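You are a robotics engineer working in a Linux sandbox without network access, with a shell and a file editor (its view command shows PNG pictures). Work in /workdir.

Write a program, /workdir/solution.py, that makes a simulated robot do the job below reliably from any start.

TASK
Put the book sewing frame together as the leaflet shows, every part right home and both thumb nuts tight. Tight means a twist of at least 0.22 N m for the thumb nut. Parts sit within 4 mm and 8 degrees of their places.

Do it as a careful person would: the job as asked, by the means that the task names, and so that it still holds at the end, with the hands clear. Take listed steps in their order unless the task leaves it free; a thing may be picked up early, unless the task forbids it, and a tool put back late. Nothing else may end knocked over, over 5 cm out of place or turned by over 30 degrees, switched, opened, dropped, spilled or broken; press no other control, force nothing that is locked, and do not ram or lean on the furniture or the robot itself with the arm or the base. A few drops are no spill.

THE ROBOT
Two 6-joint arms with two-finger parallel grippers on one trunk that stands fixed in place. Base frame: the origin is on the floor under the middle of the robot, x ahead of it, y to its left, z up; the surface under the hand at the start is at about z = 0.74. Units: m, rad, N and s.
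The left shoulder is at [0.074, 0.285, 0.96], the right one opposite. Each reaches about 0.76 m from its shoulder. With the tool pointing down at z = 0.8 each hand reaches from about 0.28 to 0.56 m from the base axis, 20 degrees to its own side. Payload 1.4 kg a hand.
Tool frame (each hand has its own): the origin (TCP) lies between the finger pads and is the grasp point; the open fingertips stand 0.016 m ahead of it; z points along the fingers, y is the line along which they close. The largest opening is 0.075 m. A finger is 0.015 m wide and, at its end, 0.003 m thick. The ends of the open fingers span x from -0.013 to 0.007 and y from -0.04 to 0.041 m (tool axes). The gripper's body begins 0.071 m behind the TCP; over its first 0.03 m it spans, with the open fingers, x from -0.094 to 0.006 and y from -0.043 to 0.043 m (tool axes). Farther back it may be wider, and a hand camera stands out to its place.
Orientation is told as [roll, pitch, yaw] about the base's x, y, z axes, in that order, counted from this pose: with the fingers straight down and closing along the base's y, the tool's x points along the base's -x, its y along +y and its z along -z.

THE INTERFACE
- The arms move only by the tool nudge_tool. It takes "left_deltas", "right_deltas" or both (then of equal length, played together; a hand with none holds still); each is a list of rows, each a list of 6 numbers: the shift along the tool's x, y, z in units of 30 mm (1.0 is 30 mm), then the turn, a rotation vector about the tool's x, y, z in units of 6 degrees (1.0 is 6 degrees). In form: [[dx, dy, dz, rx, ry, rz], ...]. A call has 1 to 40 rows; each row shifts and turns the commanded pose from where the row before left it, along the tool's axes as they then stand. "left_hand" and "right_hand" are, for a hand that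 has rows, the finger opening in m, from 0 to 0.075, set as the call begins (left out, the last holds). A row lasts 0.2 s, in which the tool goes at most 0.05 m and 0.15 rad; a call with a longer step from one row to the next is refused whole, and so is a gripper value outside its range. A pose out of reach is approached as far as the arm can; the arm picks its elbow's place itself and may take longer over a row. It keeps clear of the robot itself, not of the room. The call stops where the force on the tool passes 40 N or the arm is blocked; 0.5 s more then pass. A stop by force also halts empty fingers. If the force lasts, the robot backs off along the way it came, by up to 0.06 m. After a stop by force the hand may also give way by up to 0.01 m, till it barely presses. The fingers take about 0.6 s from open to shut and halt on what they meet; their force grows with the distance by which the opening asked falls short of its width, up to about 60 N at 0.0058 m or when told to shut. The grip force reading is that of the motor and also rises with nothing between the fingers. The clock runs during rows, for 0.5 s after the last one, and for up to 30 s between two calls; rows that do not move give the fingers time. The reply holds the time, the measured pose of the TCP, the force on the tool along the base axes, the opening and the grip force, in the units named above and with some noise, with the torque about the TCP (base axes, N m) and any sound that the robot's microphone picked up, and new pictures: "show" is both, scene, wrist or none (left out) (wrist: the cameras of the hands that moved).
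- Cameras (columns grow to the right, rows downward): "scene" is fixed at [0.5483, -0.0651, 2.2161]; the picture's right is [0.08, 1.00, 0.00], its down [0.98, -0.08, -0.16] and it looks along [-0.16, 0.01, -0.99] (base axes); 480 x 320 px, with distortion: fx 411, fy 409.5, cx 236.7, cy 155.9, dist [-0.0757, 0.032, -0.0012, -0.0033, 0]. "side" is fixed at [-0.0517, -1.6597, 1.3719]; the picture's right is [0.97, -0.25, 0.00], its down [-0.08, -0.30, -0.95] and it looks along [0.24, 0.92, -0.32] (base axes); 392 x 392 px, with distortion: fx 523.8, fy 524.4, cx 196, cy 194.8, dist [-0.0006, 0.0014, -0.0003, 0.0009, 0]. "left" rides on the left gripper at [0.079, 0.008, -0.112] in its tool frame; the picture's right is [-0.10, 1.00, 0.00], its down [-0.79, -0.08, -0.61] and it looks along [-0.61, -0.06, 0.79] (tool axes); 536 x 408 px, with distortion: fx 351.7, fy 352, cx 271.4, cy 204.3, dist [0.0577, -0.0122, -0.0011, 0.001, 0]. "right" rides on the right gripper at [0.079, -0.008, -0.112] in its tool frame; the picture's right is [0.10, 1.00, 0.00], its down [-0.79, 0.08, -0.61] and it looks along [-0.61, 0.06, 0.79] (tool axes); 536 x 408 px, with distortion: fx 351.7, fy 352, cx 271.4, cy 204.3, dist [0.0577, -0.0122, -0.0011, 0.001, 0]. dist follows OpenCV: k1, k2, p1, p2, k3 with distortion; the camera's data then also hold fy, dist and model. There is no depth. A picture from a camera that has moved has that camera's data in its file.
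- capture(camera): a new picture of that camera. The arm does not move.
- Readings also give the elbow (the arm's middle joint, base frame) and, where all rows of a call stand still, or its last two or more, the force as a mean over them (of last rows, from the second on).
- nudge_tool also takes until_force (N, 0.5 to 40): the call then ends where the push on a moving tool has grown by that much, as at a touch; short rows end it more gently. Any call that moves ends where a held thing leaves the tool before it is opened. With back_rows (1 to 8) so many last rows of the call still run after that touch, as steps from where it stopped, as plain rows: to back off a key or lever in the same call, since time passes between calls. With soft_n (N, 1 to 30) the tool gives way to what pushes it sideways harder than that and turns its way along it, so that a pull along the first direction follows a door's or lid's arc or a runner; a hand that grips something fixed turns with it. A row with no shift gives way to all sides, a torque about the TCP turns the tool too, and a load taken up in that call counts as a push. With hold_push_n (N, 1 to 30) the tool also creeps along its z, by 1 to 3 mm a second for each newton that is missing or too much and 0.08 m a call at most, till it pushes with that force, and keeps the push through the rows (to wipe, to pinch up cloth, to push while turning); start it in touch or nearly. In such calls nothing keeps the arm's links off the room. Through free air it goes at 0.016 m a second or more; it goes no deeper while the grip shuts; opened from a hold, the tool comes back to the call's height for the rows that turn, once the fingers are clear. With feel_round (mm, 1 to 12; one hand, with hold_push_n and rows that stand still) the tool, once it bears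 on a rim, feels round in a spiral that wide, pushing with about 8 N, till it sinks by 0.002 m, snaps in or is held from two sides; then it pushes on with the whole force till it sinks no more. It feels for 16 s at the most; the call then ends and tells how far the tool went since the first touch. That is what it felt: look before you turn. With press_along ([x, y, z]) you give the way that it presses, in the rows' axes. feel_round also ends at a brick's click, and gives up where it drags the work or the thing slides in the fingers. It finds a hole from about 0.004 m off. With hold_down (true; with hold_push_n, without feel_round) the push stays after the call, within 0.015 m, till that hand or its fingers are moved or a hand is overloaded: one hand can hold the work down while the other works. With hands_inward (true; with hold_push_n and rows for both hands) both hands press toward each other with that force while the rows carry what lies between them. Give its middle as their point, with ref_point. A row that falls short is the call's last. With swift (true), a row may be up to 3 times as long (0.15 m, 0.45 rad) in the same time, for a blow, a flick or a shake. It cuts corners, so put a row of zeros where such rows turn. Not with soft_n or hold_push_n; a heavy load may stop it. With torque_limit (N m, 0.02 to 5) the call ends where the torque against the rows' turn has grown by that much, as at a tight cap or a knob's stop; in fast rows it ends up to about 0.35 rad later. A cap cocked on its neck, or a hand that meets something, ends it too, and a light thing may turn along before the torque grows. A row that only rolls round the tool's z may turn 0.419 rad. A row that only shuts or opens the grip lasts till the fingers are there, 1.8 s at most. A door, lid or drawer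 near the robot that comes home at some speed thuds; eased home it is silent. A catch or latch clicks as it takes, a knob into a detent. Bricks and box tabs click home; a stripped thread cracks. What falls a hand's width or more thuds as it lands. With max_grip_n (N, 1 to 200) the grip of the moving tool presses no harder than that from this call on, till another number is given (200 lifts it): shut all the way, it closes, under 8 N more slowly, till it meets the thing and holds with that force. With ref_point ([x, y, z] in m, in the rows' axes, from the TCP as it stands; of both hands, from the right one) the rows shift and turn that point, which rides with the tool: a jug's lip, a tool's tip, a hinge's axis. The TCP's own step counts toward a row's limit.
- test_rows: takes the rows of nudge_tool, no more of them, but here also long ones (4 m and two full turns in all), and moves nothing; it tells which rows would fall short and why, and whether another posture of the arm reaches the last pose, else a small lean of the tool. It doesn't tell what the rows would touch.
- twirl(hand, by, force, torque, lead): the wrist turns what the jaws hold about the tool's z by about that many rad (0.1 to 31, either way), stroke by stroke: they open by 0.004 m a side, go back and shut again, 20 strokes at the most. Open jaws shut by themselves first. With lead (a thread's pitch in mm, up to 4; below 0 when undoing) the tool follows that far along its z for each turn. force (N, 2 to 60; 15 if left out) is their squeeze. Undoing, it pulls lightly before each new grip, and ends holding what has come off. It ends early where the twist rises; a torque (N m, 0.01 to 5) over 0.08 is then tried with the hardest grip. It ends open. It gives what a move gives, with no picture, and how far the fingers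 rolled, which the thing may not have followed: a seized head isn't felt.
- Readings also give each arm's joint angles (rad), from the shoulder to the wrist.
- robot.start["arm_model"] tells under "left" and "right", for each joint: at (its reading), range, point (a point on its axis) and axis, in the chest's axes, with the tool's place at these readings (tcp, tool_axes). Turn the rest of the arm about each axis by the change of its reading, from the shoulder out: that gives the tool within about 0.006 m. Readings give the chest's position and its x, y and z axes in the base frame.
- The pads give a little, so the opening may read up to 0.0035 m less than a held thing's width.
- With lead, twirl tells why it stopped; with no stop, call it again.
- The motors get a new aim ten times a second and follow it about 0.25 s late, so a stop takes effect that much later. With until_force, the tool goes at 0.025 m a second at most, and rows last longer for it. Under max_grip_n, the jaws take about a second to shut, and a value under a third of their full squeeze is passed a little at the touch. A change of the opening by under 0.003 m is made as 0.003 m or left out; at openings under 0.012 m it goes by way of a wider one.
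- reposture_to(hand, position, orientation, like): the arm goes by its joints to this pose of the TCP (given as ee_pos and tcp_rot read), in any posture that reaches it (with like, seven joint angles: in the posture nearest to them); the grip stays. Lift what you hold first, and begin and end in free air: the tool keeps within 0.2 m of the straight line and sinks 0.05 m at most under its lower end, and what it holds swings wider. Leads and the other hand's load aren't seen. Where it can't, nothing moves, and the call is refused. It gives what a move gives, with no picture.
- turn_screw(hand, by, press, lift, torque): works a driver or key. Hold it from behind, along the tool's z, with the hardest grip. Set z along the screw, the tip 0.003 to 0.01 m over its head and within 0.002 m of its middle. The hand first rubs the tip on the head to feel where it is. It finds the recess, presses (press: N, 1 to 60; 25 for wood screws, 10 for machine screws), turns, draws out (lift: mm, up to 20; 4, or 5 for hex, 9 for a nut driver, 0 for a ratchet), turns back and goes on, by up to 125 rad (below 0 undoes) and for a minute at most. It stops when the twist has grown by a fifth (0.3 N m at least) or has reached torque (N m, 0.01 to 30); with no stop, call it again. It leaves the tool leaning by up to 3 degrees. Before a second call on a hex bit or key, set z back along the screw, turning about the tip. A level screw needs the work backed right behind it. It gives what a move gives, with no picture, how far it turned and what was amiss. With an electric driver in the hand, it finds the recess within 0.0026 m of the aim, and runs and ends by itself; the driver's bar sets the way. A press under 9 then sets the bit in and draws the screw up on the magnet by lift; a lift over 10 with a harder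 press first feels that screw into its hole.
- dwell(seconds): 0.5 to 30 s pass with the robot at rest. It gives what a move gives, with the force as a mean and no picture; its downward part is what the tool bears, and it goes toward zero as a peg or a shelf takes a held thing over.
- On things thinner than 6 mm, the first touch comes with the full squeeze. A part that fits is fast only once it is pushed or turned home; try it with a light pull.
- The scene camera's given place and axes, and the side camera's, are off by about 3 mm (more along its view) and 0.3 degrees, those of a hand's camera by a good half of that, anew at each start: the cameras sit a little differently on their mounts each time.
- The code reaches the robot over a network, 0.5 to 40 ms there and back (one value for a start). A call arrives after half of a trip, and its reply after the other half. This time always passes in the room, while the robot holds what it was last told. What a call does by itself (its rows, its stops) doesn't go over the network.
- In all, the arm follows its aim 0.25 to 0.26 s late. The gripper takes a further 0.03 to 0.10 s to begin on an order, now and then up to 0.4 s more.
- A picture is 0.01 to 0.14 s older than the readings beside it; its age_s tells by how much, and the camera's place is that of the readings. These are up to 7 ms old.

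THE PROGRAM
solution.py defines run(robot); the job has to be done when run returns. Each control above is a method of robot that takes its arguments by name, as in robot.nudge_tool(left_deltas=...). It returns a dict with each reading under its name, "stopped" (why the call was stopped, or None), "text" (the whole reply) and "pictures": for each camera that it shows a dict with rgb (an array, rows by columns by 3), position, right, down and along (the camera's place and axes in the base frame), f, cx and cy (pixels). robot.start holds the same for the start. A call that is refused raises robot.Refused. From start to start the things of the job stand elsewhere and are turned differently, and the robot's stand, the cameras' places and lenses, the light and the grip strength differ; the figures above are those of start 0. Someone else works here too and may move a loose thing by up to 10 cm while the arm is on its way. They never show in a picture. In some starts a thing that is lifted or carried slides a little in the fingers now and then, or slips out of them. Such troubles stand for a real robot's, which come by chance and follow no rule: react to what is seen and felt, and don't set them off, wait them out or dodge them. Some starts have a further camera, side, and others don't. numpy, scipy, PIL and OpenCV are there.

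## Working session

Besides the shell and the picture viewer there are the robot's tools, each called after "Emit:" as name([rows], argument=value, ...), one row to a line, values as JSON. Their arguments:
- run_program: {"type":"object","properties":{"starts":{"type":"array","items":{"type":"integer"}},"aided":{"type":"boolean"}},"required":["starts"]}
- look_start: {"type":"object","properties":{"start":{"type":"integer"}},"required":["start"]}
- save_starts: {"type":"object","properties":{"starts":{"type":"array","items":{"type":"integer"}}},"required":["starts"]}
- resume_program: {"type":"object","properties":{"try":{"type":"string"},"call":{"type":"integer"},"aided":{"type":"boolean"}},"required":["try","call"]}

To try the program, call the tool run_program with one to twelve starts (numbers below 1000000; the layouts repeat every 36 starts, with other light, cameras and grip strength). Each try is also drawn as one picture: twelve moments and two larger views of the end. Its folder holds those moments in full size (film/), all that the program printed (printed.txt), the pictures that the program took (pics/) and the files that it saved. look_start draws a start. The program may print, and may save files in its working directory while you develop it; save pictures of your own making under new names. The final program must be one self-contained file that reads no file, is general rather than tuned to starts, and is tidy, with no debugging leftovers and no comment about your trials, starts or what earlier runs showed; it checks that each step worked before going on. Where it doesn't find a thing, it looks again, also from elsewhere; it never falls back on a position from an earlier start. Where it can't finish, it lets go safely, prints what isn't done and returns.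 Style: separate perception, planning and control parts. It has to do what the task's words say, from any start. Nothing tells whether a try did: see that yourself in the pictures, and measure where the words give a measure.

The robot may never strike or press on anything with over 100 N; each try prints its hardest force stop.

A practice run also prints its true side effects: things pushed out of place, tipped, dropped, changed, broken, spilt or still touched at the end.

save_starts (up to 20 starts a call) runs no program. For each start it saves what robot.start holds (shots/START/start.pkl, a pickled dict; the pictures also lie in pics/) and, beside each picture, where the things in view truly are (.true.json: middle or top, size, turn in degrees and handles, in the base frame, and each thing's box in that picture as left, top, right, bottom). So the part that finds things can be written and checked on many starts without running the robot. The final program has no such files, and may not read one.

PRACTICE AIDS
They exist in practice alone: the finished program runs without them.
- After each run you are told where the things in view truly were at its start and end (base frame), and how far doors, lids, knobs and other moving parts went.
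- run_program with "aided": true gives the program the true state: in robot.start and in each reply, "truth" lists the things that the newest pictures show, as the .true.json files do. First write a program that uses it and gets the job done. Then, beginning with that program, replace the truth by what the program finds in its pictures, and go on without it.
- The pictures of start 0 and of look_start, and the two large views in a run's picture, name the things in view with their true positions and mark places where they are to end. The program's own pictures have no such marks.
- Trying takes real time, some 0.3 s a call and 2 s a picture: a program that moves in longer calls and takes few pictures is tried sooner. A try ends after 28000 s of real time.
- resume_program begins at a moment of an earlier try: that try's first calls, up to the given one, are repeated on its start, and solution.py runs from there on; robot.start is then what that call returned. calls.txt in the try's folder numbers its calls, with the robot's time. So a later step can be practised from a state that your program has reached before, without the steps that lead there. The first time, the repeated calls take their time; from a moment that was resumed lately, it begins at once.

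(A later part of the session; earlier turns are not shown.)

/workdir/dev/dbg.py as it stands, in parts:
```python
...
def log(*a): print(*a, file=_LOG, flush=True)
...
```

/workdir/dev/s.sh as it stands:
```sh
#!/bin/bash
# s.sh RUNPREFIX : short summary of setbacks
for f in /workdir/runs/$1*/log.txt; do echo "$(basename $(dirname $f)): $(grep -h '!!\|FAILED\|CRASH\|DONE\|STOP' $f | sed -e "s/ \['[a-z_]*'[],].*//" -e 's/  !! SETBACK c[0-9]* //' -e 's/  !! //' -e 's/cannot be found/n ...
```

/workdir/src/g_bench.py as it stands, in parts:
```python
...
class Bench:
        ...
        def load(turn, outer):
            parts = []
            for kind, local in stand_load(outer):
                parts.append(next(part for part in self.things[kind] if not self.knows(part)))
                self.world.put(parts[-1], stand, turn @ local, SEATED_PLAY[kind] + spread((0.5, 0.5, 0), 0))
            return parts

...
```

Emit:
run_program(starts=[113,114,115,116,117,118,120,121,123,124,128,138], aided=true)

```text
start 113: the program ran to its end; ended at 1746 s after 1051 calls; force stops 0; side effects: none; picture: runs/040_start113/film.png
truly, at the start (base frame, m): frame bed middle [0.52, 0.032, 0.753], turned -81.0 degrees; tape anchor middle [0.453, 0.313, 0.773], turned -91.0 degrees; tape hanger middle [0.62, 0.454, 0.747], turned 88.0 degrees; tape anchor middle [0.452, 0.253, 0.773], turned -91.0 degrees; tape hanger middle [0.329, 0.244, 0.747], turned -135.0 degrees; tape anchor middle [0.488, -0.303, 0.773], turned -105.0 degrees; tape hanger middle [0.407, -0.226, 0.747], turned 5.0 degrees; tape anchor middle [0.503, -0.245, 0.773], turned -105.0 degrees; tape hanger middle [0.634, -0.481, 0.747], turned -172.0 degrees; upright middle [0.53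, 0.373, 0.84], turned -91.0 degrees; height collar middle [0.457, 0.375, 0.778], turned -91.0 degrees; upright middle [0.545, -0.382, 0.84], turned -105.0 degrees; height collar middle [0.474, -0.363, 0.778], turned -105.0 degrees; crossbar middle [0.321, 0.025, 0.748], turned -79.0 degrees; thumb nut middle [0.304, 0.341, 0.749], turned -63.0 degrees; thumb nut middle [0.388, -0.323, 0.749], turned 91.0 degrees
truly, at the end (base frame, m): frame bed middle [0.433, 0.036, 0.753], turned -79.0 degrees; tape hanger middle [0.379, 0.108, 0.898], turned 99.0 degrees; tape anchor middle [0.389, 0.055, 0.771], turned -79.0 degrees; tape hanger middle [0.389, 0.055, 0.898], turned 100.0 degrees; tape anchor middle [0.409, -0.052, 0.771], turned -79.0 degrees; tape hanger middle [0.4, 0.002, 0.898], turned 102.0 degrees; tape anchor middle [0.399, 0.001, 0.771], turned -80.0 degrees; tape hanger middle [0.41, -0.052, 0.898], turned -80.0 degrees; upright middle [0.369, 0.158, 0.838], turned -82.0 degrees; height collar middle [0.37, 0.158, 0.886], turned -173.0 degrees; upright middle [0.419, -0.101, 0.838], turned -82.0 degrees; height collar middle [0.419, -0.101, 0.886], turned -127.0 degrees; crossbar middle [0.394, 0.028, 0.904], turned -79.0 degrees; thumb nut middle [0.369, 0.158, 0.921], turned -107.0 degrees; thumb nut middle [0.419, -0.101, 0.921], turned 68.0 degrees

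start 114: the program ran to its end; ended at 1562 s after 914 calls; force stops 0; side effects: none; picture: runs/040_start114/film.png
truly, at the start (base frame, m): frame bed middle [0.611, 0.065, 0.753], turned -90.0 degrees; tape anchor middle [0.46, 0.337, 0.773], turned -92.0 degrees; tape hanger middle [0.533, 0.541, 0.747], turned -68.0 degrees; tape anchor middle [0.458, 0.277, 0.773], turned -92.0 degrees; tape hanger middle [0.613, 0.338, 0.747], turned -137.0 degrees; tape anchor middle [0.403, -0.257, 0.773], turned -70.0 degrees; tape hanger middle [0.331, -0.079, 0.747], turned 50.0 degrees; tape anchor middle [0.383, -0.201, 0.773], turned -70.0 degrees; tape hanger middle [0.588, -0.239, 0.747], turned -107.0 degrees; upright middle [0.537, 0.397, 0.84], turned -92.0 degrees; height collar middle [0.464, 0.399, 0.778], turned -92.0 degrees; upright middle [0.495, -0.29, 0.84], turned -70.0 degrees; height collar middle [0.426, -0.315, 0.778], turned -70.0 degrees; crossbar middle [0.383, 0.152, 0.748], turned 97.0 degrees; thumb nut middle [0.681, 0.32, 0.749], turned 2.0 degrees; thumb nut middle [0.42, -0.091, 0.749], turned -73.0 degrees
truly, at the end (base frame, m): frame bed middle [0.438, 0.07, 0.753], turned -87.0 degrees; tape anchor middle [0.393, 0.149, 0.771], turned -87.0 degrees; tape hanger middle [0.393, 0.148, 0.898], turned 92.0 degrees; tape anchor middle [0.397, 0.095, 0.771], turned -87.0 degrees; tape hanger middle [0.396, 0.094, 0.898], turned 93.0 degrees; tape anchor middle [0.402, -0.014, 0.771], turned -87.0 degrees; tape hanger middle [0.4, 0.041, 0.898], turned 93.0 degrees; tape anchor middle [0.399, 0.04, 0.771], turned -87.0 degrees; tape hanger middle [0.403, -0.013, 0.898], turned 94.0 degrees; upright middle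 [0.39, 0.199, 0.838], turned -89.0 degrees; height collar middle [0.391, 0.2, 0.886], turned -178.0 degrees; upright middle [0.405, -0.064, 0.838], turned 0.0 degrees; height collar middle [0.406, -0.065, 0.886], turned -91.0 degrees; crossbar middle [0.398, 0.068, 0.904], turned 93.0 degrees; thumb nut middle [0.39, 0.199, 0.921], turned -28.0 degrees; thumb nut middle [0.405, -0.064, 0.921], turned -50.0 degrees

start 115: the program ran to its end; ended at 1458 s after 836 calls; force stops 0; side effects: none; picture: runs/040_start115/film.png
truly, at the start (base frame, m): frame bed middle [0.458, -0.007, 0.753], turned 91.0 degrees; tape anchor middle [0.421, 0.266, 0.773], turned -88.0 degrees; tape hanger middle [0.291, 0.05, 0.747], turned 152.0 degrees; tape anchor middle [0.424, 0.206, 0.773], turned -88.0 degrees; tape hanger middle [0.282, 0.161, 0.747], turned -67.0 degrees; tape anchor middle [0.35, -0.348, 0.773], turned -109.0 degrees; tape hanger middle [0.524, -0.27, 0.747], turned -70.0 degrees; tape anchor middle [0.369, -0.291, 0.773], turned -109.0 degrees; tape hanger middle [0.374, -0.207, 0.747], turned 90.0 degrees; upright middle [0.493, 0.331, 0.84], turned -88.0 degrees; height collar middle [0.421, 0.328, 0.778], turned -88.0 degrees; upright middle [0.401, -0.431, 0.84], turned -109.0 degrees; height collar middle [0.332, -0.407, 0.778], turned -109.0 degrees; crossbar middle [0.251, -0.284, 0.748], turned 88.0 degrees; thumb nut middle [0.616, 0.17, 0.749], turned -21.0 degrees; thumb nut middle [0.525, -0.348, 0.749], turned 16.0 degrees
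truly, at the end (base frame, m): frame bed middle [0.345, -0.007, 0.753], turned 95.0 degrees; tape anchor middle [0.377, 0.078, 0.771], turned -85.0 degrees; tape hanger middle [0.382, 0.024, 0.898], turned 93.0 degrees; tape anchor middle [0.381, 0.024, 0.771], turned -85.0 degrees; tape hanger middle [0.377, 0.078, 0.898], turned 94.0 degrees; tape anchor middle [0.391, -0.085, 0.771], turned -85.0 degrees; tape hanger middle [0.391, -0.084, 0.898], turned 95.0 degrees; tape anchor middle [0.386, -0.031, 0.771], turned -85.0 degrees; tape hanger middle [0.386, -0.031, 0.898], turned 96.0 degrees; upright middle [0.374, 0.128, 0.838], turned -88.0 degrees; height collar middle [0.374, 0.128, 0.886], turned 1.0 degrees; upright middle [0.395, -0.135, 0.838], turned -178.0 degrees; height collar middle [0.395, -0.135, 0.886], turned -44.0 degrees; crossbar middle [0.384, -0.004, 0.904], turned -85.0 degrees; thumb nut middle [0.374, 0.128, 0.921], turned -47.0 degrees; thumb nut middle [0.395, -0.135, 0.921], turned 66.0 degrees

start 116: the program ran to its end; ended at 1652 s after 1068 calls; force stops 0; side effects: none; picture: runs/040_start116/film.png
truly, at the start (base frame, m): frame bed middle [0.577, 0.147, 0.753], turned 86.0 degrees; tape anchor middle [0.478, 0.481, 0.773], turned -85.0 degrees; tape hanger middle [0.679, 0.454, 0.747], turned -156.0 degrees; tape anchor middle [0.483, 0.422, 0.773], turned -85.0 degrees; tape hanger middle [0.514, 0.637, 0.747], turned -104.0 degrees; tape anchor middle [0.485, -0.195, 0.773], turned -98.0 degrees; tape hanger middle [0.451, -0.006, 0.747], turned 173.0 degrees; tape anchor middle [0.493, -0.136, 0.773], turned -98.0 degrees; tape hanger middle [0.309, 0.041, 0.742], turned 94.0 degrees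; upright middle [0.547, 0.55, 0.84], turned -85.0 degrees; height collar middle [0.474, 0.543, 0.778], turned -85.0 degrees; upright middle [0.55, -0.267, 0.84], turned -98.0 degrees; height collar middle [0.478, -0.257, 0.778], turned -98.0 degrees; crossbar middle [0.409, 0.221, 0.748], turned 87.0 degrees; thumb nut middle [0.356, 0.493, 0.749], turned 144.0 degrees; thumb nut middle [0.39, 0.031, 0.749], turned -81.0 degrees
truly, at the end (base frame, m): frame bed middle [0.424, 0.092, 0.753], turned 96.0 degrees; tape anchor middle [0.455, 0.177, 0.771], turned -84.0 degrees; tape hanger middle [0.46, 0.124, 0.898], turned 96.0 degrees; tape anchor middle [0.461, 0.123, 0.771], turned -84.0 degrees; tape hanger middle [0.455, 0.177, 0.898], turned 95.0 degrees; tape anchor middle [0.472, 0.015, 0.771], turned -84.0 degrees; tape hanger middle [0.471, 0.016, 0.898], turned 97.0 degrees; tape anchor middle [0.466, 0.069, 0.771], turned -84.0 degrees; tape hanger middle [0.465, 0.07, 0.898], turned 96.0 degrees; upright middle [0.45, 0.227, 0.838], turned -87.0 degrees; height collar middle [0.45, 0.227, 0.886], turned -135.0 degrees; upright middle [0.477, -0.035, 0.838], turned -87.0 degrees; height collar middle [0.478, -0.036, 0.886], turned -46.0 degrees; crossbar middle [0.463, 0.097, 0.904], turned 96.0 degrees; thumb nut middle [0.45, 0.227, 0.921], turned 135.0 degrees; thumb nut middle [0.477, -0.035, 0.921], turned 41.0 degrees

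start 117: the program ran to its end; ended at 1543 s after 891 calls; force stops 0; side effects: none; picture: runs/040_start117/film.png
truly, at the start (base frame, m): frame bed middle [0.443, 0.07, 0.753], turned -88.0 degrees; tape anchor middle [0.29, 0.387, 0.773], turned -74.0 degrees; tape hanger middle [0.466, 0.323, 0.747], turned 130.0 degrees; tape anchor middle [0.306, 0.329, 0.773], turned -74.0 degrees; tape hanger middle [0.314, 0.234, 0.747], turned -118.0 degrees; tape anchor middle [0.298, -0.282, 0.773], turned -77.0 degrees; tape hanger middle [0.195, -0.157, 0.747], turned -166.0 degrees; tape anchor middle [0.284, -0.224, 0.773], turned -77.0 degrees; tape hanger middle [0.491, -0.288, 0.747], turned 42.0 degrees; upright middle [0.345, 0.467, 0.84], turned -74.0 degrees; height collar middle [0.275, 0.447, 0.778], turned -74.0 degrees; upright middle [0.385, -0.325, 0.84], turned -77.0 degrees; height collar middle [0.314, -0.342, 0.778], turned -77.0 degrees; crossbar middle [0.283, 0.004, 0.748], turned -80.0 degrees; thumb nut middle [0.249, 0.199, 0.749], turned -163.0 degrees; thumb nut middle [0.474, -0.165, 0.749], turned 175.0 degrees
truly, at the end (base frame, m): frame bed middle [0.443, 0.07, 0.753], turned -88.0 degrees; tape anchor middle [0.401, 0.15, 0.771], turned -88.0 degrees; tape hanger middle [0.401, 0.15, 0.898], turned 92.0 degrees; tape anchor middle [0.402, 0.096, 0.771], turned -88.0 degrees; tape hanger middle [0.403, 0.096, 0.898], turned 92.0 degrees; tape anchor middle [0.406, -0.013, 0.771], turned -88.0 degrees; tape hanger middle [0.405, 0.042, 0.898], turned 92.0 degrees; tape anchor middle [0.404, 0.041, 0.771], turned -88.0 degrees; tape hanger middle [0.406, -0.012, 0.898], turned 91.0 degrees; upright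 middle [0.399, 0.2, 0.838], turned -91.0 degrees; height collar middle [0.399, 0.2, 0.886], turned -92.0 degrees; upright middle [0.408, -0.064, 0.838], turned -91.0 degrees; height collar middle [0.408, -0.063, 0.886], turned -115.0 degrees; crossbar middle [0.404, 0.069, 0.904], turned -88.0 degrees; thumb nut middle [0.399, 0.2, 0.921], turned 150.0 degrees; thumb nut middle [0.408, -0.064, 0.921], turned 131.0 degrees

start 118: the program ran to its end; ended at 1540 s after 932 calls; force stops 0; side effects: none; picture: runs/040_start118/film.png
truly, at the start (base frame, m): frame bed middle [0.564, -0.008, 0.753], turned -97.0 degrees; tape anchor middle [0.448, 0.314, 0.773], turned -88.0 degrees; tape hanger middle [0.438, 0.483, 0.747], turned -156.0 degrees; tape anchor middle [0.449, 0.254, 0.773], turned -88.0 degrees; tape hanger middle [0.384, 0.158, 0.747], turned 158.0 degrees; tape anchor middle [0.523, -0.331, 0.773], turned -97.0 degrees; tape hanger middle [0.37, 0.042, 0.747], turned 106.0 degrees; tape anchor middle [0.531, -0.271, 0.773], turned -97.0 degrees; tape hanger middle [0.372, -0.219, 0.747], turned -130.0 degrees; upright middle [0.521, 0.378, 0.84], turned -88.0 degrees; height collar middle [0.448, 0.376, 0.778], turned -88.0 degrees; upright middle [0.589, -0.402, 0.84], turned -97.0 degrees; height collar middle [0.517, -0.393, 0.778], turned -97.0 degrees; crossbar middle [0.438, -0.038, 0.748], turned 90.0 degrees; thumb nut middle [0.332, 0.322, 0.749], turned -127.0 degrees; thumb nut middle [0.429, -0.286, 0.749], turned 76.0 degrees
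truly, at the end (base frame, m): frame bed middle [0.454, -0.004, 0.753], turned -94.0 degrees; tape anchor middle [0.42, 0.08, 0.771], turned -94.0 degrees; tape hanger middle [0.419, 0.079, 0.898], turned 84.0 degrees; tape anchor middle [0.416, 0.026, 0.771], turned -94.0 degrees; tape hanger middle [0.416, 0.026, 0.898], turned 86.0 degrees; tape anchor middle [0.408, -0.082, 0.771], turned -94.0 degrees; tape hanger middle [0.411, -0.029, 0.898], turned 86.0 degrees; tape anchor middle [0.412, -0.028, 0.771], turned -94.0 degrees; tape hanger middle [0.407, -0.082, 0.898], turned 87.0 degrees; upright middle [0.424, 0.131, 0.838], turned -91.0 degrees; height collar middle [0.423, 0.13, 0.886], turned -71.0 degrees; upright middle [0.405, -0.133, 0.838], turned -97.0 degrees; height collar middle [0.404, -0.132, 0.886], turned -71.0 degrees; crossbar middle [0.413, -0.002, 0.904], turned 86.0 degrees; thumb nut middle [0.424, 0.131, 0.921], turned -85.0 degrees; thumb nut middle [0.405, -0.133, 0.921], turned -13.0 degrees

start 120: the program ran to its end; ended at 1576 s after 974 calls; force stops 0; side effects: none; picture: runs/040_start120/film.png
truly, at the start (base frame, m): frame bed middle [0.499, 0.021, 0.753], turned -72.0 degrees; tape anchor middle [0.392, 0.37, 0.773], turned -87.0 degrees; tape hanger middle [0.507, 0.564, 0.747], turned -99.0 degrees; tape anchor middle [0.396, 0.31, 0.773], turned -87.0 degrees; tape hanger middle [0.575, 0.365, 0.747], turned -94.0 degrees; tape anchor middle [0.333, -0.293, 0.773], turned -92.0 degrees; tape hanger middle [0.678, -0.149, 0.747], turned -47.0 degrees; tape anchor middle [0.335, -0.233, 0.773], turned -92.0 degrees; tape hanger middle [0.631, -0.204, 0.747], turned 120.0 degrees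; upright middle [0.464, 0.436, 0.84], turned -87.0 degrees; height collar middle [0.391, 0.432, 0.778], turned -87.0 degrees; upright middle [0.406, -0.357, 0.84], turned -92.0 degrees; height collar middle [0.333, -0.355, 0.778], turned -92.0 degrees; crossbar middle [0.284, 0.119, 0.748], turned -97.0 degrees; thumb nut middle [0.465, 0.236, 0.749], turned 90.0 degrees; thumb nut middle [0.304, -0.148, 0.749], turned -35.0 degrees
truly, at the end (base frame, m): frame bed middle [0.443, 0.031, 0.753], turned -77.0 degrees; tape anchor middle [0.385, 0.101, 0.771], turned -77.0 degrees; tape hanger middle [0.385, 0.101, 0.898], turned 104.0 degrees; tape anchor middle [0.398, 0.048, 0.771], turned -76.0 degrees; tape hanger middle [0.397, 0.048, 0.898], turned 103.0 degrees; tape anchor middle [0.422, -0.058, 0.771], turned -77.0 degrees; tape hanger middle [0.41, -0.004, 0.898], turned 104.0 degrees; tape anchor middle [0.41, -0.005, 0.771], turned -76.0 degrees; tape hanger middle [0.423, -0.056, 0.898], turned 105.0 degrees; upright middle [0.373, 0.15, 0.838], turned -79.0 degrees; height collar middle [0.374, 0.149, 0.886], turned -58.0 degrees; upright middle [0.435, -0.107, 0.838], turned 10.0 degrees; height collar middle [0.435, -0.106, 0.886], turned -126.0 degrees; crossbar middle [0.403, 0.022, 0.904], turned -76.0 degrees; thumb nut middle [0.373, 0.15, 0.921], turned 94.0 degrees; thumb nut middle [0.435, -0.107, 0.921], turned -107.0 degrees

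start 121: the program ran to its end; ended at 1479 s after 874 calls; force stops 0; side effects: none; picture: runs/040_start121/film.png
truly, at the start (base frame, m): frame bed middle [0.491, 0.184, 0.753], turned -76.0 degrees; tape anchor middle [0.457, 0.472, 0.773], turned -81.0 degrees; tape hanger middle [0.383, 0.459, 0.747], turned 13.0 degrees; tape anchor middle [0.467, 0.413, 0.773], turned -81.0 degrees; tape hanger middle [0.259, 0.536, 0.747], turned -168.0 degrees; tape anchor middle [0.339, -0.199, 0.773], turned -76.0 degrees; tape hanger middle [0.456, -0.049, 0.747], turned -179.0 degrees; tape anchor middle [0.325, -0.141, 0.773], turned -76.0 degrees; tape hanger middle [0.569, -0.064, 0.747], turned 179.0 degrees; upright middle [0.522, 0.545, 0.84], turned -81.0 degrees; height collar middle [0.449, 0.534, 0.778], turned -81.0 degrees; upright middle [0.427, -0.242, 0.84], turned -76.0 degrees; height collar middle [0.356, -0.259, 0.778], turned -76.0 degrees; crossbar middle [0.302, 0.165, 0.748], turned -103.0 degrees; thumb nut middle [0.289, 0.442, 0.749], turned 146.0 degrees; thumb nut middle [0.285, -0.035, 0.749], turned -101.0 degrees
truly, at the end (base frame, m): frame bed middle [0.438, 0.109, 0.753], turned -79.0 degrees; tape anchor middle [0.383, 0.181, 0.771], turned -79.0 degrees; tape hanger middle [0.394, 0.128, 0.898], turned 101.0 degrees; tape anchor middle [0.394, 0.127, 0.771], turned -80.0 degrees; tape hanger middle [0.382, 0.181, 0.898], turned 102.0 degrees; tape anchor middle [0.414, 0.021, 0.771], turned -79.0 degrees; tape hanger middle [0.404, 0.074, 0.898], turned 101.0 degrees; tape anchor middle [0.404, 0.074, 0.771], turned -79.0 degrees; tape hanger middle [0.415, 0.021, 0.898], turned 102.0 degrees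; upright middle [0.373, 0.23, 0.838], turned -81.0 degrees; height collar middle [0.373, 0.23, 0.886], turned -173.0 degrees; upright middle [0.424, -0.029, 0.838], turned -82.0 degrees; height collar middle [0.424, -0.028, 0.886], turned -105.0 degrees; crossbar middle [0.399, 0.101, 0.904], turned -79.0 degrees; thumb nut middle [0.373, 0.23, 0.921], turned 68.0 degrees; thumb nut middle [0.424, -0.029, 0.921], turned -157.0 degrees

start 123: the program ran to its end; ended at 1543 s after 944 calls; force stops 0; side effects: none; picture: runs/040_start123/film.png
truly, at the start (base frame, m): frame bed middle [0.585, 0.084, 0.753], turned -76.0 degrees; tape anchor middle [0.485, 0.365, 0.773], turned -90.0 degrees; tape hanger middle [0.491, 0.499, 0.747], turned 123.0 degrees; tape anchor middle [0.485, 0.305, 0.773], turned -90.0 degrees; tape hanger middle [0.356, 0.23, 0.747], turned 129.0 degrees; tape anchor middle [0.472, -0.279, 0.773], turned -94.0 degrees; tape hanger middle [0.371, -0.259, 0.747], turned 141.0 degrees; tape anchor middle [0.476, -0.219, 0.773], turned -94.0 degrees; tape hanger middle [0.682, -0.305, 0.747], turned 103.0 degrees; upright middle [0.56, 0.427, 0.84], turned -90.0 degrees; height collar middle [0.487, 0.427, 0.778], turned -90.0 degrees; upright middle [0.543, -0.346, 0.84], turned -94.0 degrees; height collar middle [0.47, -0.341, 0.778], turned -94.0 degrees; crossbar middle [0.423, 0.012, 0.748], turned -94.0 degrees; thumb nut middle [0.643, 0.32, 0.749], turned -24.0 degrees; thumb nut middle [0.353, -0.113, 0.749], turned 32.0 degrees
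truly, at the end (base frame, m): frame bed middle [0.446, 0.035, 0.753], turned -81.0 degrees; tape anchor middle [0.394, 0.109, 0.771], turned -81.0 degrees; tape hanger middle [0.395, 0.109, 0.898], turned 99.0 degrees; tape anchor middle [0.403, 0.055, 0.771], turned -83.0 degrees; tape hanger middle [0.402, 0.056, 0.898], turned 99.0 degrees; tape anchor middle [0.419, -0.052, 0.771], turned -81.0 degrees; tape hanger middle [0.411, 0.002, 0.898], turned 100.0 degrees; tape anchor middle [0.411, 0.001, 0.771], turned -81.0 degrees; tape hanger middle [0.419, -0.051, 0.898], turned 100.0 degrees; upright middle [0.387, 0.159, 0.838], turned -174.0 degrees; height collar middle [0.387, 0.16, 0.886], turned -173.0 degrees; upright middle [0.427, -0.102, 0.838], turned -84.0 degrees; height collar middle [0.427, -0.101, 0.886], turned -111.0 degrees; crossbar middle [0.407, 0.029, 0.904], turned -81.0 degrees; thumb nut middle [0.387, 0.159, 0.921], turned -44.0 degrees; thumb nut middle [0.427, -0.102, 0.921], turned -22.0 degrees

start 124: the program ran to its end; ended at 1347 s after 790 calls; force stops 0; side effects: none; picture: runs/040_start124/film.png
truly, at the start (base frame, m): frame bed middle [0.473, -0.008, 0.753], turned -90.0 degrees; tape anchor middle [0.374, 0.345, 0.773], turned -90.0 degrees; tape hanger middle [0.58, 0.213, 0.747], turned -14.0 degrees; tape anchor middle [0.375, 0.285, 0.773], turned -90.0 degrees; tape hanger middle [0.485, 0.203, 0.747], turned -101.0 degrees; tape anchor middle [0.392, -0.343, 0.773], turned -57.0 degrees; tape hanger middle [0.258, -0.248, 0.747], turned 57.0 degrees; tape anchor middle [0.359, -0.293, 0.773], turned -57.0 degrees; tape hanger middle [0.384, -0.235, 0.768], turned 63.0 degrees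; upright middle [0.449, 0.407, 0.84], turned -90.0 degrees; height collar middle [0.376, 0.407, 0.778], turned -90.0 degrees; upright middle [0.488, -0.354, 0.84], turned -57.0 degrees; height collar middle [0.427, -0.394, 0.778], turned -57.0 degrees; crossbar middle [0.322, 0.033, 0.748], turned -91.0 degrees; thumb nut middle [0.266, 0.2, 0.749], turned 179.0 degrees; thumb nut middle [0.258, -0.172, 0.749], turned -91.0 degrees
truly, at the end (base frame, m): frame bed middle [0.473, -0.008, 0.753], turned -90.0 degrees; tape anchor middle [0.432, 0.073, 0.771], turned -90.0 degrees; tape hanger middle [0.433, 0.073, 0.898], turned 89.0 degrees; tape anchor middle [0.433, 0.019, 0.771], turned -90.0 degrees; tape hanger middle [0.434, 0.019, 0.898], turned 90.0 degrees; tape anchor middle [0.434, -0.09, 0.771], turned -90.0 degrees; tape hanger middle [0.435, -0.089, 0.898], turned 91.0 degrees; tape anchor middle [0.433, -0.036, 0.771], turned -89.0 degrees; tape hanger middle [0.434, -0.035, 0.898], turned 91.0 degrees; upright middle [0.432, 0.124, 0.838], turned 88.0 degrees; height collar middle [0.433, 0.124, 0.886], turned -92.0 degrees; upright middle [0.434, -0.14, 0.838], turned -3.0 degrees; height collar middle [0.435, -0.14, 0.886], turned -69.0 degrees; crossbar middle [0.434, -0.008, 0.904], turned -89.0 degrees; thumb nut middle [0.432, 0.124, 0.921], turned 149.0 degrees; thumb nut middle [0.434, -0.14, 0.921], turned -75.0 degrees

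start 128: the program ran to its end; ended at 1627 s after 996 calls; force stops 0; side effects: none; picture: runs/040_start128/film.png
truly, at the start (base frame, m): frame bed middle [0.602, 0.004, 0.753], turned -83.0 degrees; tape anchor middle [0.465, 0.326, 0.773], turned -86.0 degrees; tape hanger middle [0.671, 0.369, 0.747], turned -129.0 degrees; tape anchor middle [0.47, 0.267, 0.773], turned -86.0 degrees; tape hanger middle [0.426, 0.178, 0.747], turned 172.0 degrees; tape anchor middle [0.45, -0.337, 0.773], turned -78.0 degrees; tape hanger middle [0.337, -0.088, 0.747], turned 81.0 degrees; tape anchor middle [0.438, -0.279, 0.773], turned -78.0 degrees; tape hanger middle [0.672, -0.227, 0.747], turned 6.0 degrees; upright middle [0.535, 0.394, 0.84], turned -86.0 degrees; height collar middle [0.463, 0.388, 0.778], turned -86.0 degrees; upright middle [0.536, -0.383, 0.84], turned -78.0 degrees; height collar middle [0.464, -0.398, 0.778], turned -78.0 degrees; crossbar middle [0.423, -0.023, 0.748], turned 96.0 degrees; thumb nut middle [0.368, 0.334, 0.749], turned -59.0 degrees; thumb nut middle [0.362, -0.242, 0.749], turned 93.0 degrees
truly, at the end (base frame, m): frame bed middle [0.462, 0.023, 0.753], turned -86.0 degrees; tape anchor middle [0.417, 0.102, 0.771], turned -86.0 degrees; tape hanger middle [0.417, 0.101, 0.898], turned 94.0 degrees; tape anchor middle [0.42, 0.048, 0.771], turned -86.0 degrees; tape hanger middle [0.421, 0.048, 0.898], turned 93.0 degrees; tape anchor middle [0.426, -0.06, 0.771], turned -87.0 degrees; tape hanger middle [0.424, -0.006, 0.898], turned 93.0 degrees; tape hanger middle [0.427, -0.06, 0.898], turned 93.0 degrees; upright middle [0.414, 0.153, 0.838], turned -89.0 degrees; height collar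 middle [0.414, 0.153, 0.886], turned -46.0 degrees; upright middle [0.43, -0.111, 0.838], turned -90.0 degrees; height collar middle [0.43, -0.111, 0.886], turned -44.0 degrees; crossbar middle [0.422, 0.021, 0.904], turned 94.0 degrees; thumb nut middle [0.414, 0.153, 0.921], turned -72.0 degrees; thumb nut middle [0.43, -0.111, 0.921], turned 13.0 degrees

start 138: the program ran to its end; ended at 1503 s after 849 calls; force stops 0; side effects: none; picture: runs/040_start138/film.png
truly, at the start (base frame, m): frame bed middle [0.471, 0.045, 0.753], turned -96.0 degrees; tape anchor middle [0.309, 0.389, 0.773], turned -100.0 degrees; tape hanger middle [0.318, 0.06, 0.747], turned -33.0 degrees; tape anchor middle [0.298, 0.33, 0.773], turned -100.0 degrees; tape hanger middle [0.458, 0.295, 0.747], turned 90.0 degrees; tape anchor middle [0.378, -0.261, 0.773], turned -89.0 degrees; tape hanger middle [0.344, -0.172, 0.768], turned -150.0 degrees; tape anchor middle [0.376, -0.201, 0.773], turned -89.0 degrees; tape hanger middle [0.442, -0.15, 0.747], turned 81.0 degrees; upright middle [0.394, 0.437, 0.84], turned -100.0 degrees; height collar middle [0.322, 0.45, 0.778], turned -100.0 degrees; upright middle [0.454, -0.321, 0.84], turned -89.0 degrees; height collar middle [0.381, -0.323, 0.778], turned -89.0 degrees; crossbar middle [0.248, 0.069, 0.748], turned 85.0 degrees; thumb nut middle [0.335, 0.166, 0.749], turned 51.0 degrees; thumb nut middle [0.277, -0.174, 0.749], turned 60.0 degrees
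truly, at the end (base frame, m): frame bed middle [0.471, 0.045, 0.753], turned -96.0 degrees; tape anchor middle [0.439, 0.13, 0.771], turned -96.0 degrees; tape hanger middle [0.433, 0.076, 0.898], turned 84.0 degrees; tape anchor middle [0.434, 0.077, 0.771], turned -96.0 degrees; tape hanger middle [0.439, 0.13, 0.898], turned 84.0 degrees; tape anchor middle [0.422, -0.031, 0.771], turned -96.0 degrees; tape hanger middle [0.422, -0.031, 0.898], turned -96.0 degrees; tape anchor middle [0.428, 0.022, 0.771], turned -96.0 degrees; tape hanger middle [0.428, 0.022, 0.898], turned 84.0 degrees; upright middle [0.445, 0.181, 0.838], turned -99.0 degrees; height collar middle [0.446, 0.181, 0.886], turned -166.0 degrees; upright middle [0.417, -0.082, 0.838], turned 81.0 degrees; height collar middle [0.418, -0.082, 0.886], turned -75.0 degrees; crossbar middle [0.431, 0.05, 0.904], turned 84.0 degrees; thumb nut middle [0.445, 0.181, 0.921], turned 8.0 degrees; thumb nut middle [0.417, -0.082, 0.921], turned 77.0 degrees
```

```bash
cd /workdir; cp -r src dev/src_040; dev/s.sh 040 | cut -c1-420
```

```text
040_start113:  | 114 nudge_tool ['stopped in row 6 (right hand): held thing left tool; commanded pose is now measured one'] | p36 right arm stopped: stopped in row 6 (right hand): held thing left tool; commanded pose is now measured one | p66 a hanger nf | = DONE
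040_start114:  | = DONE
040_start115:  | p30 crossbar lies otherwise than it seemed+ | = DONE
040_start116:  | = DONE
040_start117:  | p178 hanger gone | = DONE
040_start118:  | 48 nudge_tool ['stopped in row 11 (right hand): held thing left tool; commanded pose is now measured one'] | p16 right arm stopped: stopped in row 11 (right hand): held thing left tool; commanded pose is now measured on | = DONE
040_start120:  | p23 hanger gone | = DONE
040_start121:  | = DONE
040_start123:  | = DONE
040_start124:  | = DONE
040_start128:  | p17 hanger gone | p39 crossbar lies otherwise than it seemed | = DONE
040_start138:  | = DONE
```

View /workdir/runs/040_start128/film.png

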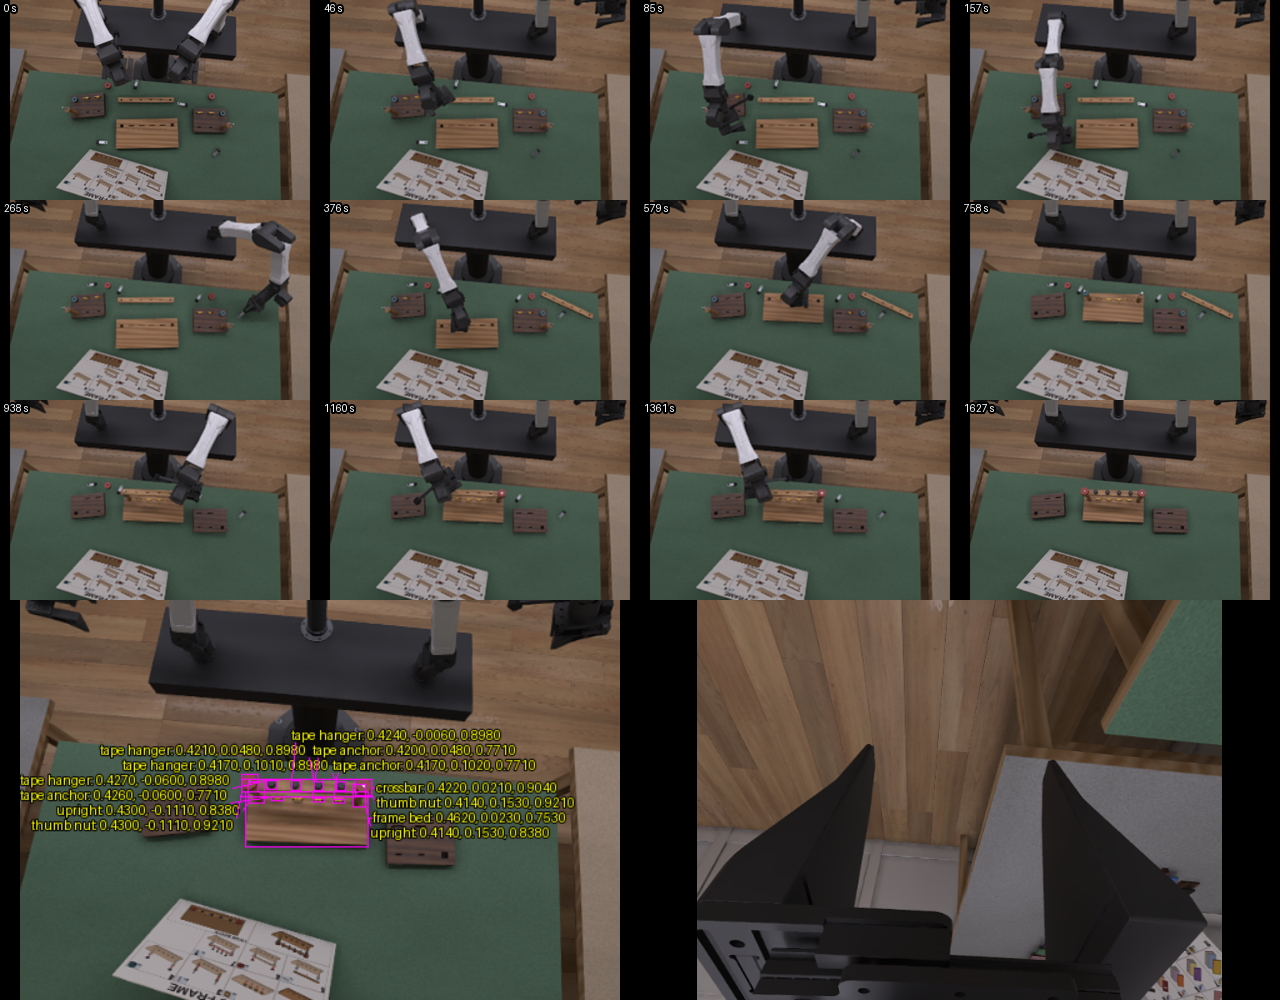

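```bash
cd /workdir; tail -4 runs/040_start128/log.txt | cut -c1-900; grep -h "anchor True" runs/040_start128/log.txt | tail -4 | cut -c1-150; grep -h -i "nip\|tight" runs/040_start11[3-5]/log.txt | cut -c1-260 | head -30
```

```text
    p242l nut True 0.82/78 [ 0. -0. -0.] [0. 0. 0.] err [ 0.6 -2.8 -0.5] tilt 0/0 yaw -161/-72.0
    p242l collar True 0.74>0.75/26 [ 0.2  0.  -0. ] [-0.   0.1 -0. ] err [ 1.6 -2.8 -0.6] tilt 0/0 yaw -41/-46.0
= DONE
= end c996 t1627 real 2085 cpu 170
    p192r anchor True 0.85/40 [ 0. -0. -0.] [-0.  0.  0.] err [ 1.6 -0.6  0.1] tilt 0/0 yaw -87/-86.0
    p192r anchor True 0.96/40 [-0.  -0.1  0. ] [-0. -0.  0.] err [ 1.4 -0.2 -0.1] tilt 0/0 yaw -87/-86.0
    p205r anchor True 0.80/14 [-0.   0.   0.1] [-0.  0.  0.] err [ 1.7 -1.2 -0.1] tilt 0/0 yaw -87/-87.0
    p217l anchor True 0.56/16 [ 0. -0. -0.] [0. 0. 0.] err [ 1.3 -0.9  0.1] tilt 0/0 yaw -87/-86.0
= step 14 tighten nut@-132 c634 t975 real 1130
  > nip_up c715 p188 left nut[370 156 922] [371 153 931]
= step 16 tighten nut@132 c768 t1245 real 1480
  > nip_up c860 p210 right nut[ 419 -103  922] [ 422 -105  932]
= step 14 tighten nut@-132 c497 t787 real 1040
  > nip_up c574 p145 left nut[392 199 922] [392 197 931]
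= step 16 tighten nut@132 c626 t1049 real 1405
  > nip_up c723 p167 right nut[407 -65 922] [409 -68 932]
  > nip_up c744 p168 right nut[407 -65 922] [409 -68 932]
= step 14 tighten nut@-132 c458 t724 real 1009
  > nip_up c544 p140 right nut[ 395 -136  922] [ 397 -138  931]
= step 16 tighten nut@132 c590 t1000 real 1381
  > nip_up c669 p160 left nut[376 128 922] [375 126 931]
```

```bash
cd /workdir; cat dev/dbg.py | cut -c1-220 | sed -n 95,175p
```

```text
def _(f, self, arm, grip, *a):
    if grip.stretch is None:
        T = arm.tool(); tips = np.vstack([FINGER_END + Y * arm.opening / 2, (FINGER_END + Y * arm.opening / 2) * [1, -1, 1]])
        log('    tips', (apply(T, tips)[[0, 2, 4, 6], 2] - .74) * 1e3, 'at', T[:3, 3] * 1e3, 'axes z', T[2, :3] * 100, 'lag', (arm.aim - arm.q) * 1e3, 'q', arm.q * 100)
        if _S.get('peek'):
            self.bench.eyes.take(arm.side)
            for th in self.world.things:
                if norm(middle_of(th) - T[:3, 3]) < 0.06: _draw(self.bench.eyes, th, (0, 255, 255))
    return f(self, arm, grip, *a)
@_wrap(Hands, 'pick')
def _(f, self, part, transfer):
    rng = _S.setdefault('rng', np.random.default_rng(int(np.asarray(_S['robot'].start['pictures']['scene']['rgb']).sum()) + _S.get('seed', 0)))
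    done = _S.setdefault('dropped', [])
    _S['drop'] = done.count(part) < _S.get('again', 1) and rng.uniform() < _S.get('drops', {}).get(part.name, 0) and _S['step'] >= _S.get('dropfrom', 0)
    return f(self, part, transfer)
@_wrap(Hands, 'travel')
def _(f, self, arm, q):
    path = self.planner(arm).route(q) if arm.held and _S.get('drop') and np.isfinite(q).all() else None
    if path is None: return f(self, arm, q)
    _S['drop'] = False; _S['dropped'].append(arm.held)
    if _S['rng'].uniform() > 0.15: arm.follow(path[:1 + _S['rng'].integers(len(path))], still=0)
    else: arm.line(pose(-0.02 * Z) @ arm.tool())
    log('  !! DROP', _word(arm.held))
    arm.grip(arm.opening + 0.008, still=2); arm.grip(0, still=1)
    raise Setback('dropped')
@_wrap(Hunt, 'rule_out')
def _(f, self, tried): log('   miss', tried * [1e3, 1e3, 1 / DEG]); return f(self, tried)
@_wrap(Fitting, 'landing')
def _(f, self): r = f(self); log('    landing', r * [1e3, 1e3, 1 / DEG], f"h {(self.height() - self.depth) * 1e3:.1f}"); return r
@_wrap(Job, 'recover')
def _(f, self, trouble):
    log(f"  !! SETBACK c{_S['calls']} p{_S['n']}", trouble, [x.name for x in _tb.extract_tb(trouble.__traceback__) if x.name not in ('_', '<lambda>')][1:]); return f(self, trouble)
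class _Stop(Exception): pass
_SHARED = {**{('shape', k): v.shape for k, v in KINDS.items()}, **{('grip', k, i): g for k, v in KINDS.items() for i, g in enumerate(v.grips)}}
class _P(_pk.Pickler):
    def persistent_id(self, o):
        if isinstance(o, _Robot): return 'robot'
        if isinstance(o, (Shape, Grip)): return next((k for k, v in _SHARED.items() if v is o), None)
        return o.__name__ if isinstance(o, type) and globals().get(o.__name__) is o else None
class _U(_pk.Unpickler):
    def persistent_load(self, n): return _S['robot'] if n == 'robot' else _SHARED[n] if isinstance(n, tuple) else globals()[n]
@_wrap(Job, 'persist')
def _(f, self, action, *a, **k):
    if _S['depth'] == 0:
        _S['step'] += 1
        if _S['step'] < _S['skip']: return
        _P(open(f"s{_S['step']:02d}.pkl", 'wb')).dump((self, _S['calls']))
        if _S['stop'] and _S['step'] >= _S['stop']: raise _Stop
    log(f"= step {_S['step']} {action.__name__}", *filter(None, map(_word, a[:1])), f"c{_S['calls']} t{_S['t']:.0f} real {_tm.time() - _S['t0']:.0f}")
    _S['depth'] += 1
    try: return f(self, action, *a, **{**k, **({'tries': _S['tries']} if _S['tries'] else {})})
    finally: _S['depth'] -= 1
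def debug(robot, resume=None, step=0, stop=None, tries=None, dump=True, **more):
    _S.update(more); _S.update(dump=dump, robot=_Robot(robot), skip=step, stop=stop, t0=_tm.time(), tries=tries)
    if resume: job, _S['calls'] = _U(open(f'/workdir/runs/{resume}/s{step:02d}.pkl', 'rb')).load()
    else: job = Job(_S['robot'])
    job.bench.__dict__.setdefault('recent_seats', {}); job.searched = {}
    try:
        job.build(); job.withdraw(); log('= DONE')
    except _Stop: log('= STOP')
    except Setback as e: log('= FAILED', e)
    except Exception: log('= CRASH', _tb.format_exc())
    log(f"= end c{_S['calls']} t{_S['t']:.0f} real {_tm.time() - _S['t0']:.0f} cpu {_tm.process_time():.0f}"); _flush()
```

```bash
cd /workdir; cat > /tmp/t.py <<'EOF'
import pickle,glob
seen={}
for f in sorted(glob.glob('/workdir/runs/040_start128/l2*.pkl')):
    b,d,t=pickle.load(open(f,'rb'))
    for x in t:
        if 'anchor' in x['name']: seen[round(x['centre'][1]/0.054+0.1)]=(f[-8:],x['centre'],x.get('tilt'))
print(seen)
EOF
python /tmp/t.py; grep -il "crack" runs/040*/log.txt runs/040*/calls.txt runs/035*/log.txt; grep -A32 "nip_up c744" runs/040_start114/log.txt | cut -c1-140; grep -n "twist\|sound\|heard" dev/dbg.py | cut -c1-250
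```

```text
{2: ('l242.pkl', [0.417, 0.102, 0.771], 0), 1: ('l242.pkl', [0.42, 0.048, 0.771], 0), -1: ('l242.pkl', [0.426, -0.06, 0.771], 0), 0: ('l242.pkl', [0.424, -0.006, 0.771], 0)}
  > nip_up c744 p168 right nut[407 -65 922] [409 -68 932]
    twist 0.03 read 0.05 q5 -1.55 lag 15 w 0.0506 [407.7 -70.8 931.1]
    twist 0.00 read 0.02 q5 -1.52 lag 13 w 0.0506 [408.6 -67.3 931. ]
    twist 0.01 read 0.02 q5 -1.50 lag 14 w 0.0506 [409.8 -70.7 930.5]
    twist -0.01 read 0.02 q5 -1.48 lag 11 w 0.0506 [409.5 -66.3 933.9]
    shut 0.0339 57.1
    twist 0.20 read 0.22 q5 -1.48 lag 32 w 0.0339 [409.1 -67.3 933.8]
    twist 0.38 read 0.44 q5 -1.47 lag 46 w 0.0339 [408.8 -65.8 933.5]
    twist 0.42 read 0.43 q5 -1.46 lag 54 w 0.0339 [408.6 -67.4 933.8]
= step 17 fit hanger@81 c756 t1316 real 1749
  > pick c756 p168 hanger[ 378 -482  747] right w0.02 risk 0 askew 0 cost 0.7 endtilt 0.94
    p169r hanger True 0.81/96 [-0.2 -1.2  2. ] [-0.2  0.2  0. ] err [ 1.1 -1.5 -0. ] tilt 79/79 yaw 166/166.0
    p170r hanger True 0.90/96 [ 0.3  0.4 -1.1] [ 0.1 -0.  -0. ] err [ 1.1 -1.5 -0. ] tilt 79/79 yaw 166/166.0
    shut 0.0182 56.6
    p171r* hanger True 0.95/88 [0.3 0.2 0.7] [-0.5 -0.3 -0.7] err [ 0.8 -1.2  0.2] tilt 79/79 yaw 165/166.0
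  > insert c768 p171 right crossbar[400  68 904] [ 81   0 -26]
    p172r crossbar True 0.93/53 [0.9 2.3 2.7] [ 0.2  0.6 -0.4] err [ 1.7 -0.1  0.1] tilt 0/0 yaw -87/93.0
    p172r* hanger True 0.79/88 [-0.   0.5  0.1] [ 0.3 -0.  -0.5] err [1.2 0.2 0.9] tilt 1/2 yaw 93/94.0
    p172r nut True 0.90/51 [-0.9  1.2  0.1] [ 0.1 -0.2 -0.3] err [ 2.  -0.7  0.4] tilt 0/0 yaw 86/-50.0
    p173r crossbar True 0.73>0.73/89 [ 0.8 -0.2  1. ] [-0.1  0.2 -0. ] err [ 1.7 -0.2  0.1] tilt 0/0 yaw -87/93.0
    p173r* hanger True 0.85/88 [-0.   0.1 -0. ] [-0.1  0.  -0.2] err [ 1.9 -0.5  1.2] tilt 0/1 yaw 93/95.0
    p173r nut True 0.94/68 [-0.   0.2 -0.2] [ 0.  -0.1 -0.2] err [ 2.  -0.7  0.3] tilt 0/0 yaw 85/-50.0
  > call_onlooker c773 p173
    p174l bed True 1.00/19 [0.4 0.6 0.2] [ 0.1 -0.1  0.2] err [ 1.1 -0.1  0. ] tilt 0/0 yaw -87/-87.0
    p174l crossbar True 0.97/78 [0.2 0.3 0.1] [-0.2 -0.1  0.1] err [ 1.7 -0.2  0.1] tilt 0/0 yaw -87/93.0
    p174l stand True 0.97/25 [ 0.2 -0.3  0.4] [-0.  -0.1 -0. ] 
    p174l* hanger True 0.62>0.62/55 [ 0.   0.7 -1.1] [ 1.2  0.  -0.3] err [1.8 0.5 0.1] tilt 1/1 yaw 93/95.0
    p174l nut True 0.96/66 [-0.   0.5  0.1] [-0.1 -0.  -0.2] err [ 1.9 -0.7  0.3] tilt 0/0 yaw 85/-50.0
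    p175r crossbar True 0.73>0.73/88 [-0.4 -0.3  0.5] [-0.1  0.   0.2] err [1.9 0.1 0.1] tilt 0/0 yaw -87/93.0
    p175r* hanger True 0.79/87 [-0.   0.2  0.6] [ 0.2  0.1 -0.1] err [2.1 0.5 0.4] tilt 2/1 yaw 93/95.0
    p175r nut True 0.93/68 [ 0.1 -0.   0.1] [-0.  -0.  -0.1] err [ 2.2 -0.3  0.3] tilt 0/0 yaw 85/-50.0
    landing [-0.2  0.  -1.1] h 4.3
    p176l bed False 0.00/20 [0. 0. 0.] [ 0. -0.  0.] err [ 1.1 -0.1  0. ] tilt 0/0 yaw -87/-87.0
60:        log(f"    p{_S['n']}{_S['cam'][0]}{'*' if any(a.held is th for a in bench.arms.values()) else ''} {th.name} {r} {ms[0].share:.2f}" + (f">{m.share:.2f}" if len(ms) > 1 else '') + f"/{m.count}", m.twist[:3] * 1e3, m.twist[3:] / DEG, _err(th)
87:@_wrap(Arm, 'twist')
89:    r = f(self); log(f"    twist {r:.2f} read {self.reply[self.side + '_torque'][2]} q5 {self.q[5]:.2f} lag {(self.aim - self.q)[5] * 1e3:.0f} w {self.opening}", self.tool()[:3, 3] * 1e3); return r
```

```bash
cd /workdir; cat > dev/nip.py <<'EOF'
import sys,glob,re
for f in sorted(glob.glob(f'/workdir/runs/{sys.argv[1]}*/log.txt')):
    s=open(f).read()
    for blk in re.split(r'\n= step ',s):
        if 'tighten' not in blk[:14]: continue
        nips=blk.split('> nip_up')[1:]
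        if not nips: continue
        a,b=nips[-1].split('shut',1)
        tw=lambda t:re.findall(r'twist (\S+) read (\S+) q5 (\S+) lag (\S+)',t)
        print(f[-16:-8],len(nips),'strokes',blk.count('shut')-len(nips),'idle',[x[0] for x in tw(a)][-2:],'F',b.split()[1],' '.join(f'{x[1]}/{x[3]}' for x in tw(b))[-110:])
EOF
python dev/nip.py 040
```

```text
start113 1 strokes 0 idle ['-0.01', '-0.02'] F 58.3 0.22/26 0.25/35 0.27/41 0.34/36 0.29/39 0.38/40 0.39/44 0.4/51
start113 1 strokes 0 idle ['-0.03', '-0.00'] F 57.9 0.22/28 0.2/31 0.24/35 0.24/32 0.31/39 0.33/40 0.37/46 0.34/47 0.36/40 0.32/43 0.3/37 0.33/41 0.34/45
start114 1 strokes 0 idle ['0.01', '0.03'] F 57.6 0.1/25 0.11/20 0.17/19 0.21/23 0.26/30 0.32/38 0.3/33 0.34/42 0.36/40 0.4/45 0.42/43 0.44/50
start114 2 strokes 0 idle ['0.01', '-0.01'] F 57.1 0.22/32 0.44/46 0.43/54
start115 1 strokes 0 idle ['-0.02', '-0.02'] F 59.0 0.2/26 0.32/35 0.32/41 0.41/38 0.43/42 0.43/44
start115 1 strokes 0 idle ['-0.01', '-0.00'] F 58.9 0.28/33 0.32/36 0.38/40 0.37/45 0.39/47 0.38/57
start116 1 strokes 0 idle ['-0.01', '-0.03'] F 56.3 0.16/24 0.16/24 0.21/24 0.24/28 0.21/29 0.23/32 0.34/33 0.31/32 0.35/40 0.4/40 0.39/47
start116 1 strokes 0 idle ['-0.01', '-0.00'] F 55.9 0.27/32 0.33/36 0.39/46 0.43/44
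start117 1 strokes 0 idle ['0.00', '-0.00'] F 51.8 0.13/25 0.29/30 0.2/33 0.23/33 0.1/22 0.19/29 0.23/34 0.31/38 0.34/41 0.37/38 0.37/42 0.4/40 0.4/48 0.43/47
start117 1 strokes 0 idle ['0.02', '-0.00'] F 52.2 0.24/34 0.29/40 0.33/44 0.34/43 0.36/48 0.41/48
start118 1 strokes 0 idle ['0.01', '0.01'] F 50.3 0.11/20 0.19/29 0.41/44 0.54/58
start118 1 strokes 0 idle ['-0.02', '0.00'] F 50.7 0.16/27 0.27/34 0.29/35 0.26/36 0.27/43 0.35/42 0.36/46 0.39/51 0.44/50
start120 1 strokes 0 idle ['0.01', '0.01'] F 53.9 0.18/28 0.27/32 0.3/41 0.31/41 0.38/43 0.4/47
start120 1 strokes 0 idle ['0.00', '-0.03'] F 53.7 0.25/33 0.28/37 0.3/37 0.32/45 0.38/45 0.38/48 0.43/49
start121 1 strokes 0 idle ['-0.02', '-0.03'] F 54.9 0.14/22 0.12/25 0.04/12 0.11/18 0.2/28 0.17/29 0.26/33 0.31/39 0.3/39 0.34/42 0.39/46 0.42/46 0.43/52
start121 1 strokes 0 idle ['0.02', '0.01'] F 54.9 0.23/25 0.28/28 0.3/30 0.29/33 0.36/34 0.36/39 0.46/38 0.47/43
start123 1 strokes 0 idle ['-0.01', '-0.02'] F 59.5 0.22/29 0.36/40 0.4/51 0.43/56
start123 1 strokes 0 idle ['0.01', '0.03'] F 59.1 0.3/30 0.33/38 0.34/40 0.39/44 0.44/48
start124 1 strokes 0 idle ['-0.00', '-0.01'] F 49.3 0.16/25 0.31/31 0.3/34 0.3/36 0.31/41 0.32/40 0.37/43 0.43/43 0.45/50
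start124 1 strokes 0 idle ['0.00', '-0.01'] F 49.6 0.25/32 0.33/40 0.34/41 0.4/44 0.43/49
start128 1 strokes 0 idle ['-0.02', '-0.05'] F 52.0 0.25/27 0.3/37 0.28/34 0.14/19 0.23/29 0.32/42 0.35/42 0.36/48 0.41/46 0.43/47 0.46/53
start128 1 strokes 0 idle ['-0.06', '-0.05'] F 52.3 0.27/34 0.37/45 0.42/46 0.41/53
start138 1 strokes 0 idle ['0.00', '0.00'] F 54.4 0.13/29 0.23/32 0.33/42 0.4/41 0.39/47 0.44/51
start138 1 strokes 0 idle ['0.02', '0.01'] F 54.0 0.2/34 0.29/41 0.17/26 0.24/28 0.29/36 0.38/40 0.35/45 0.39/47 0.43/51
```

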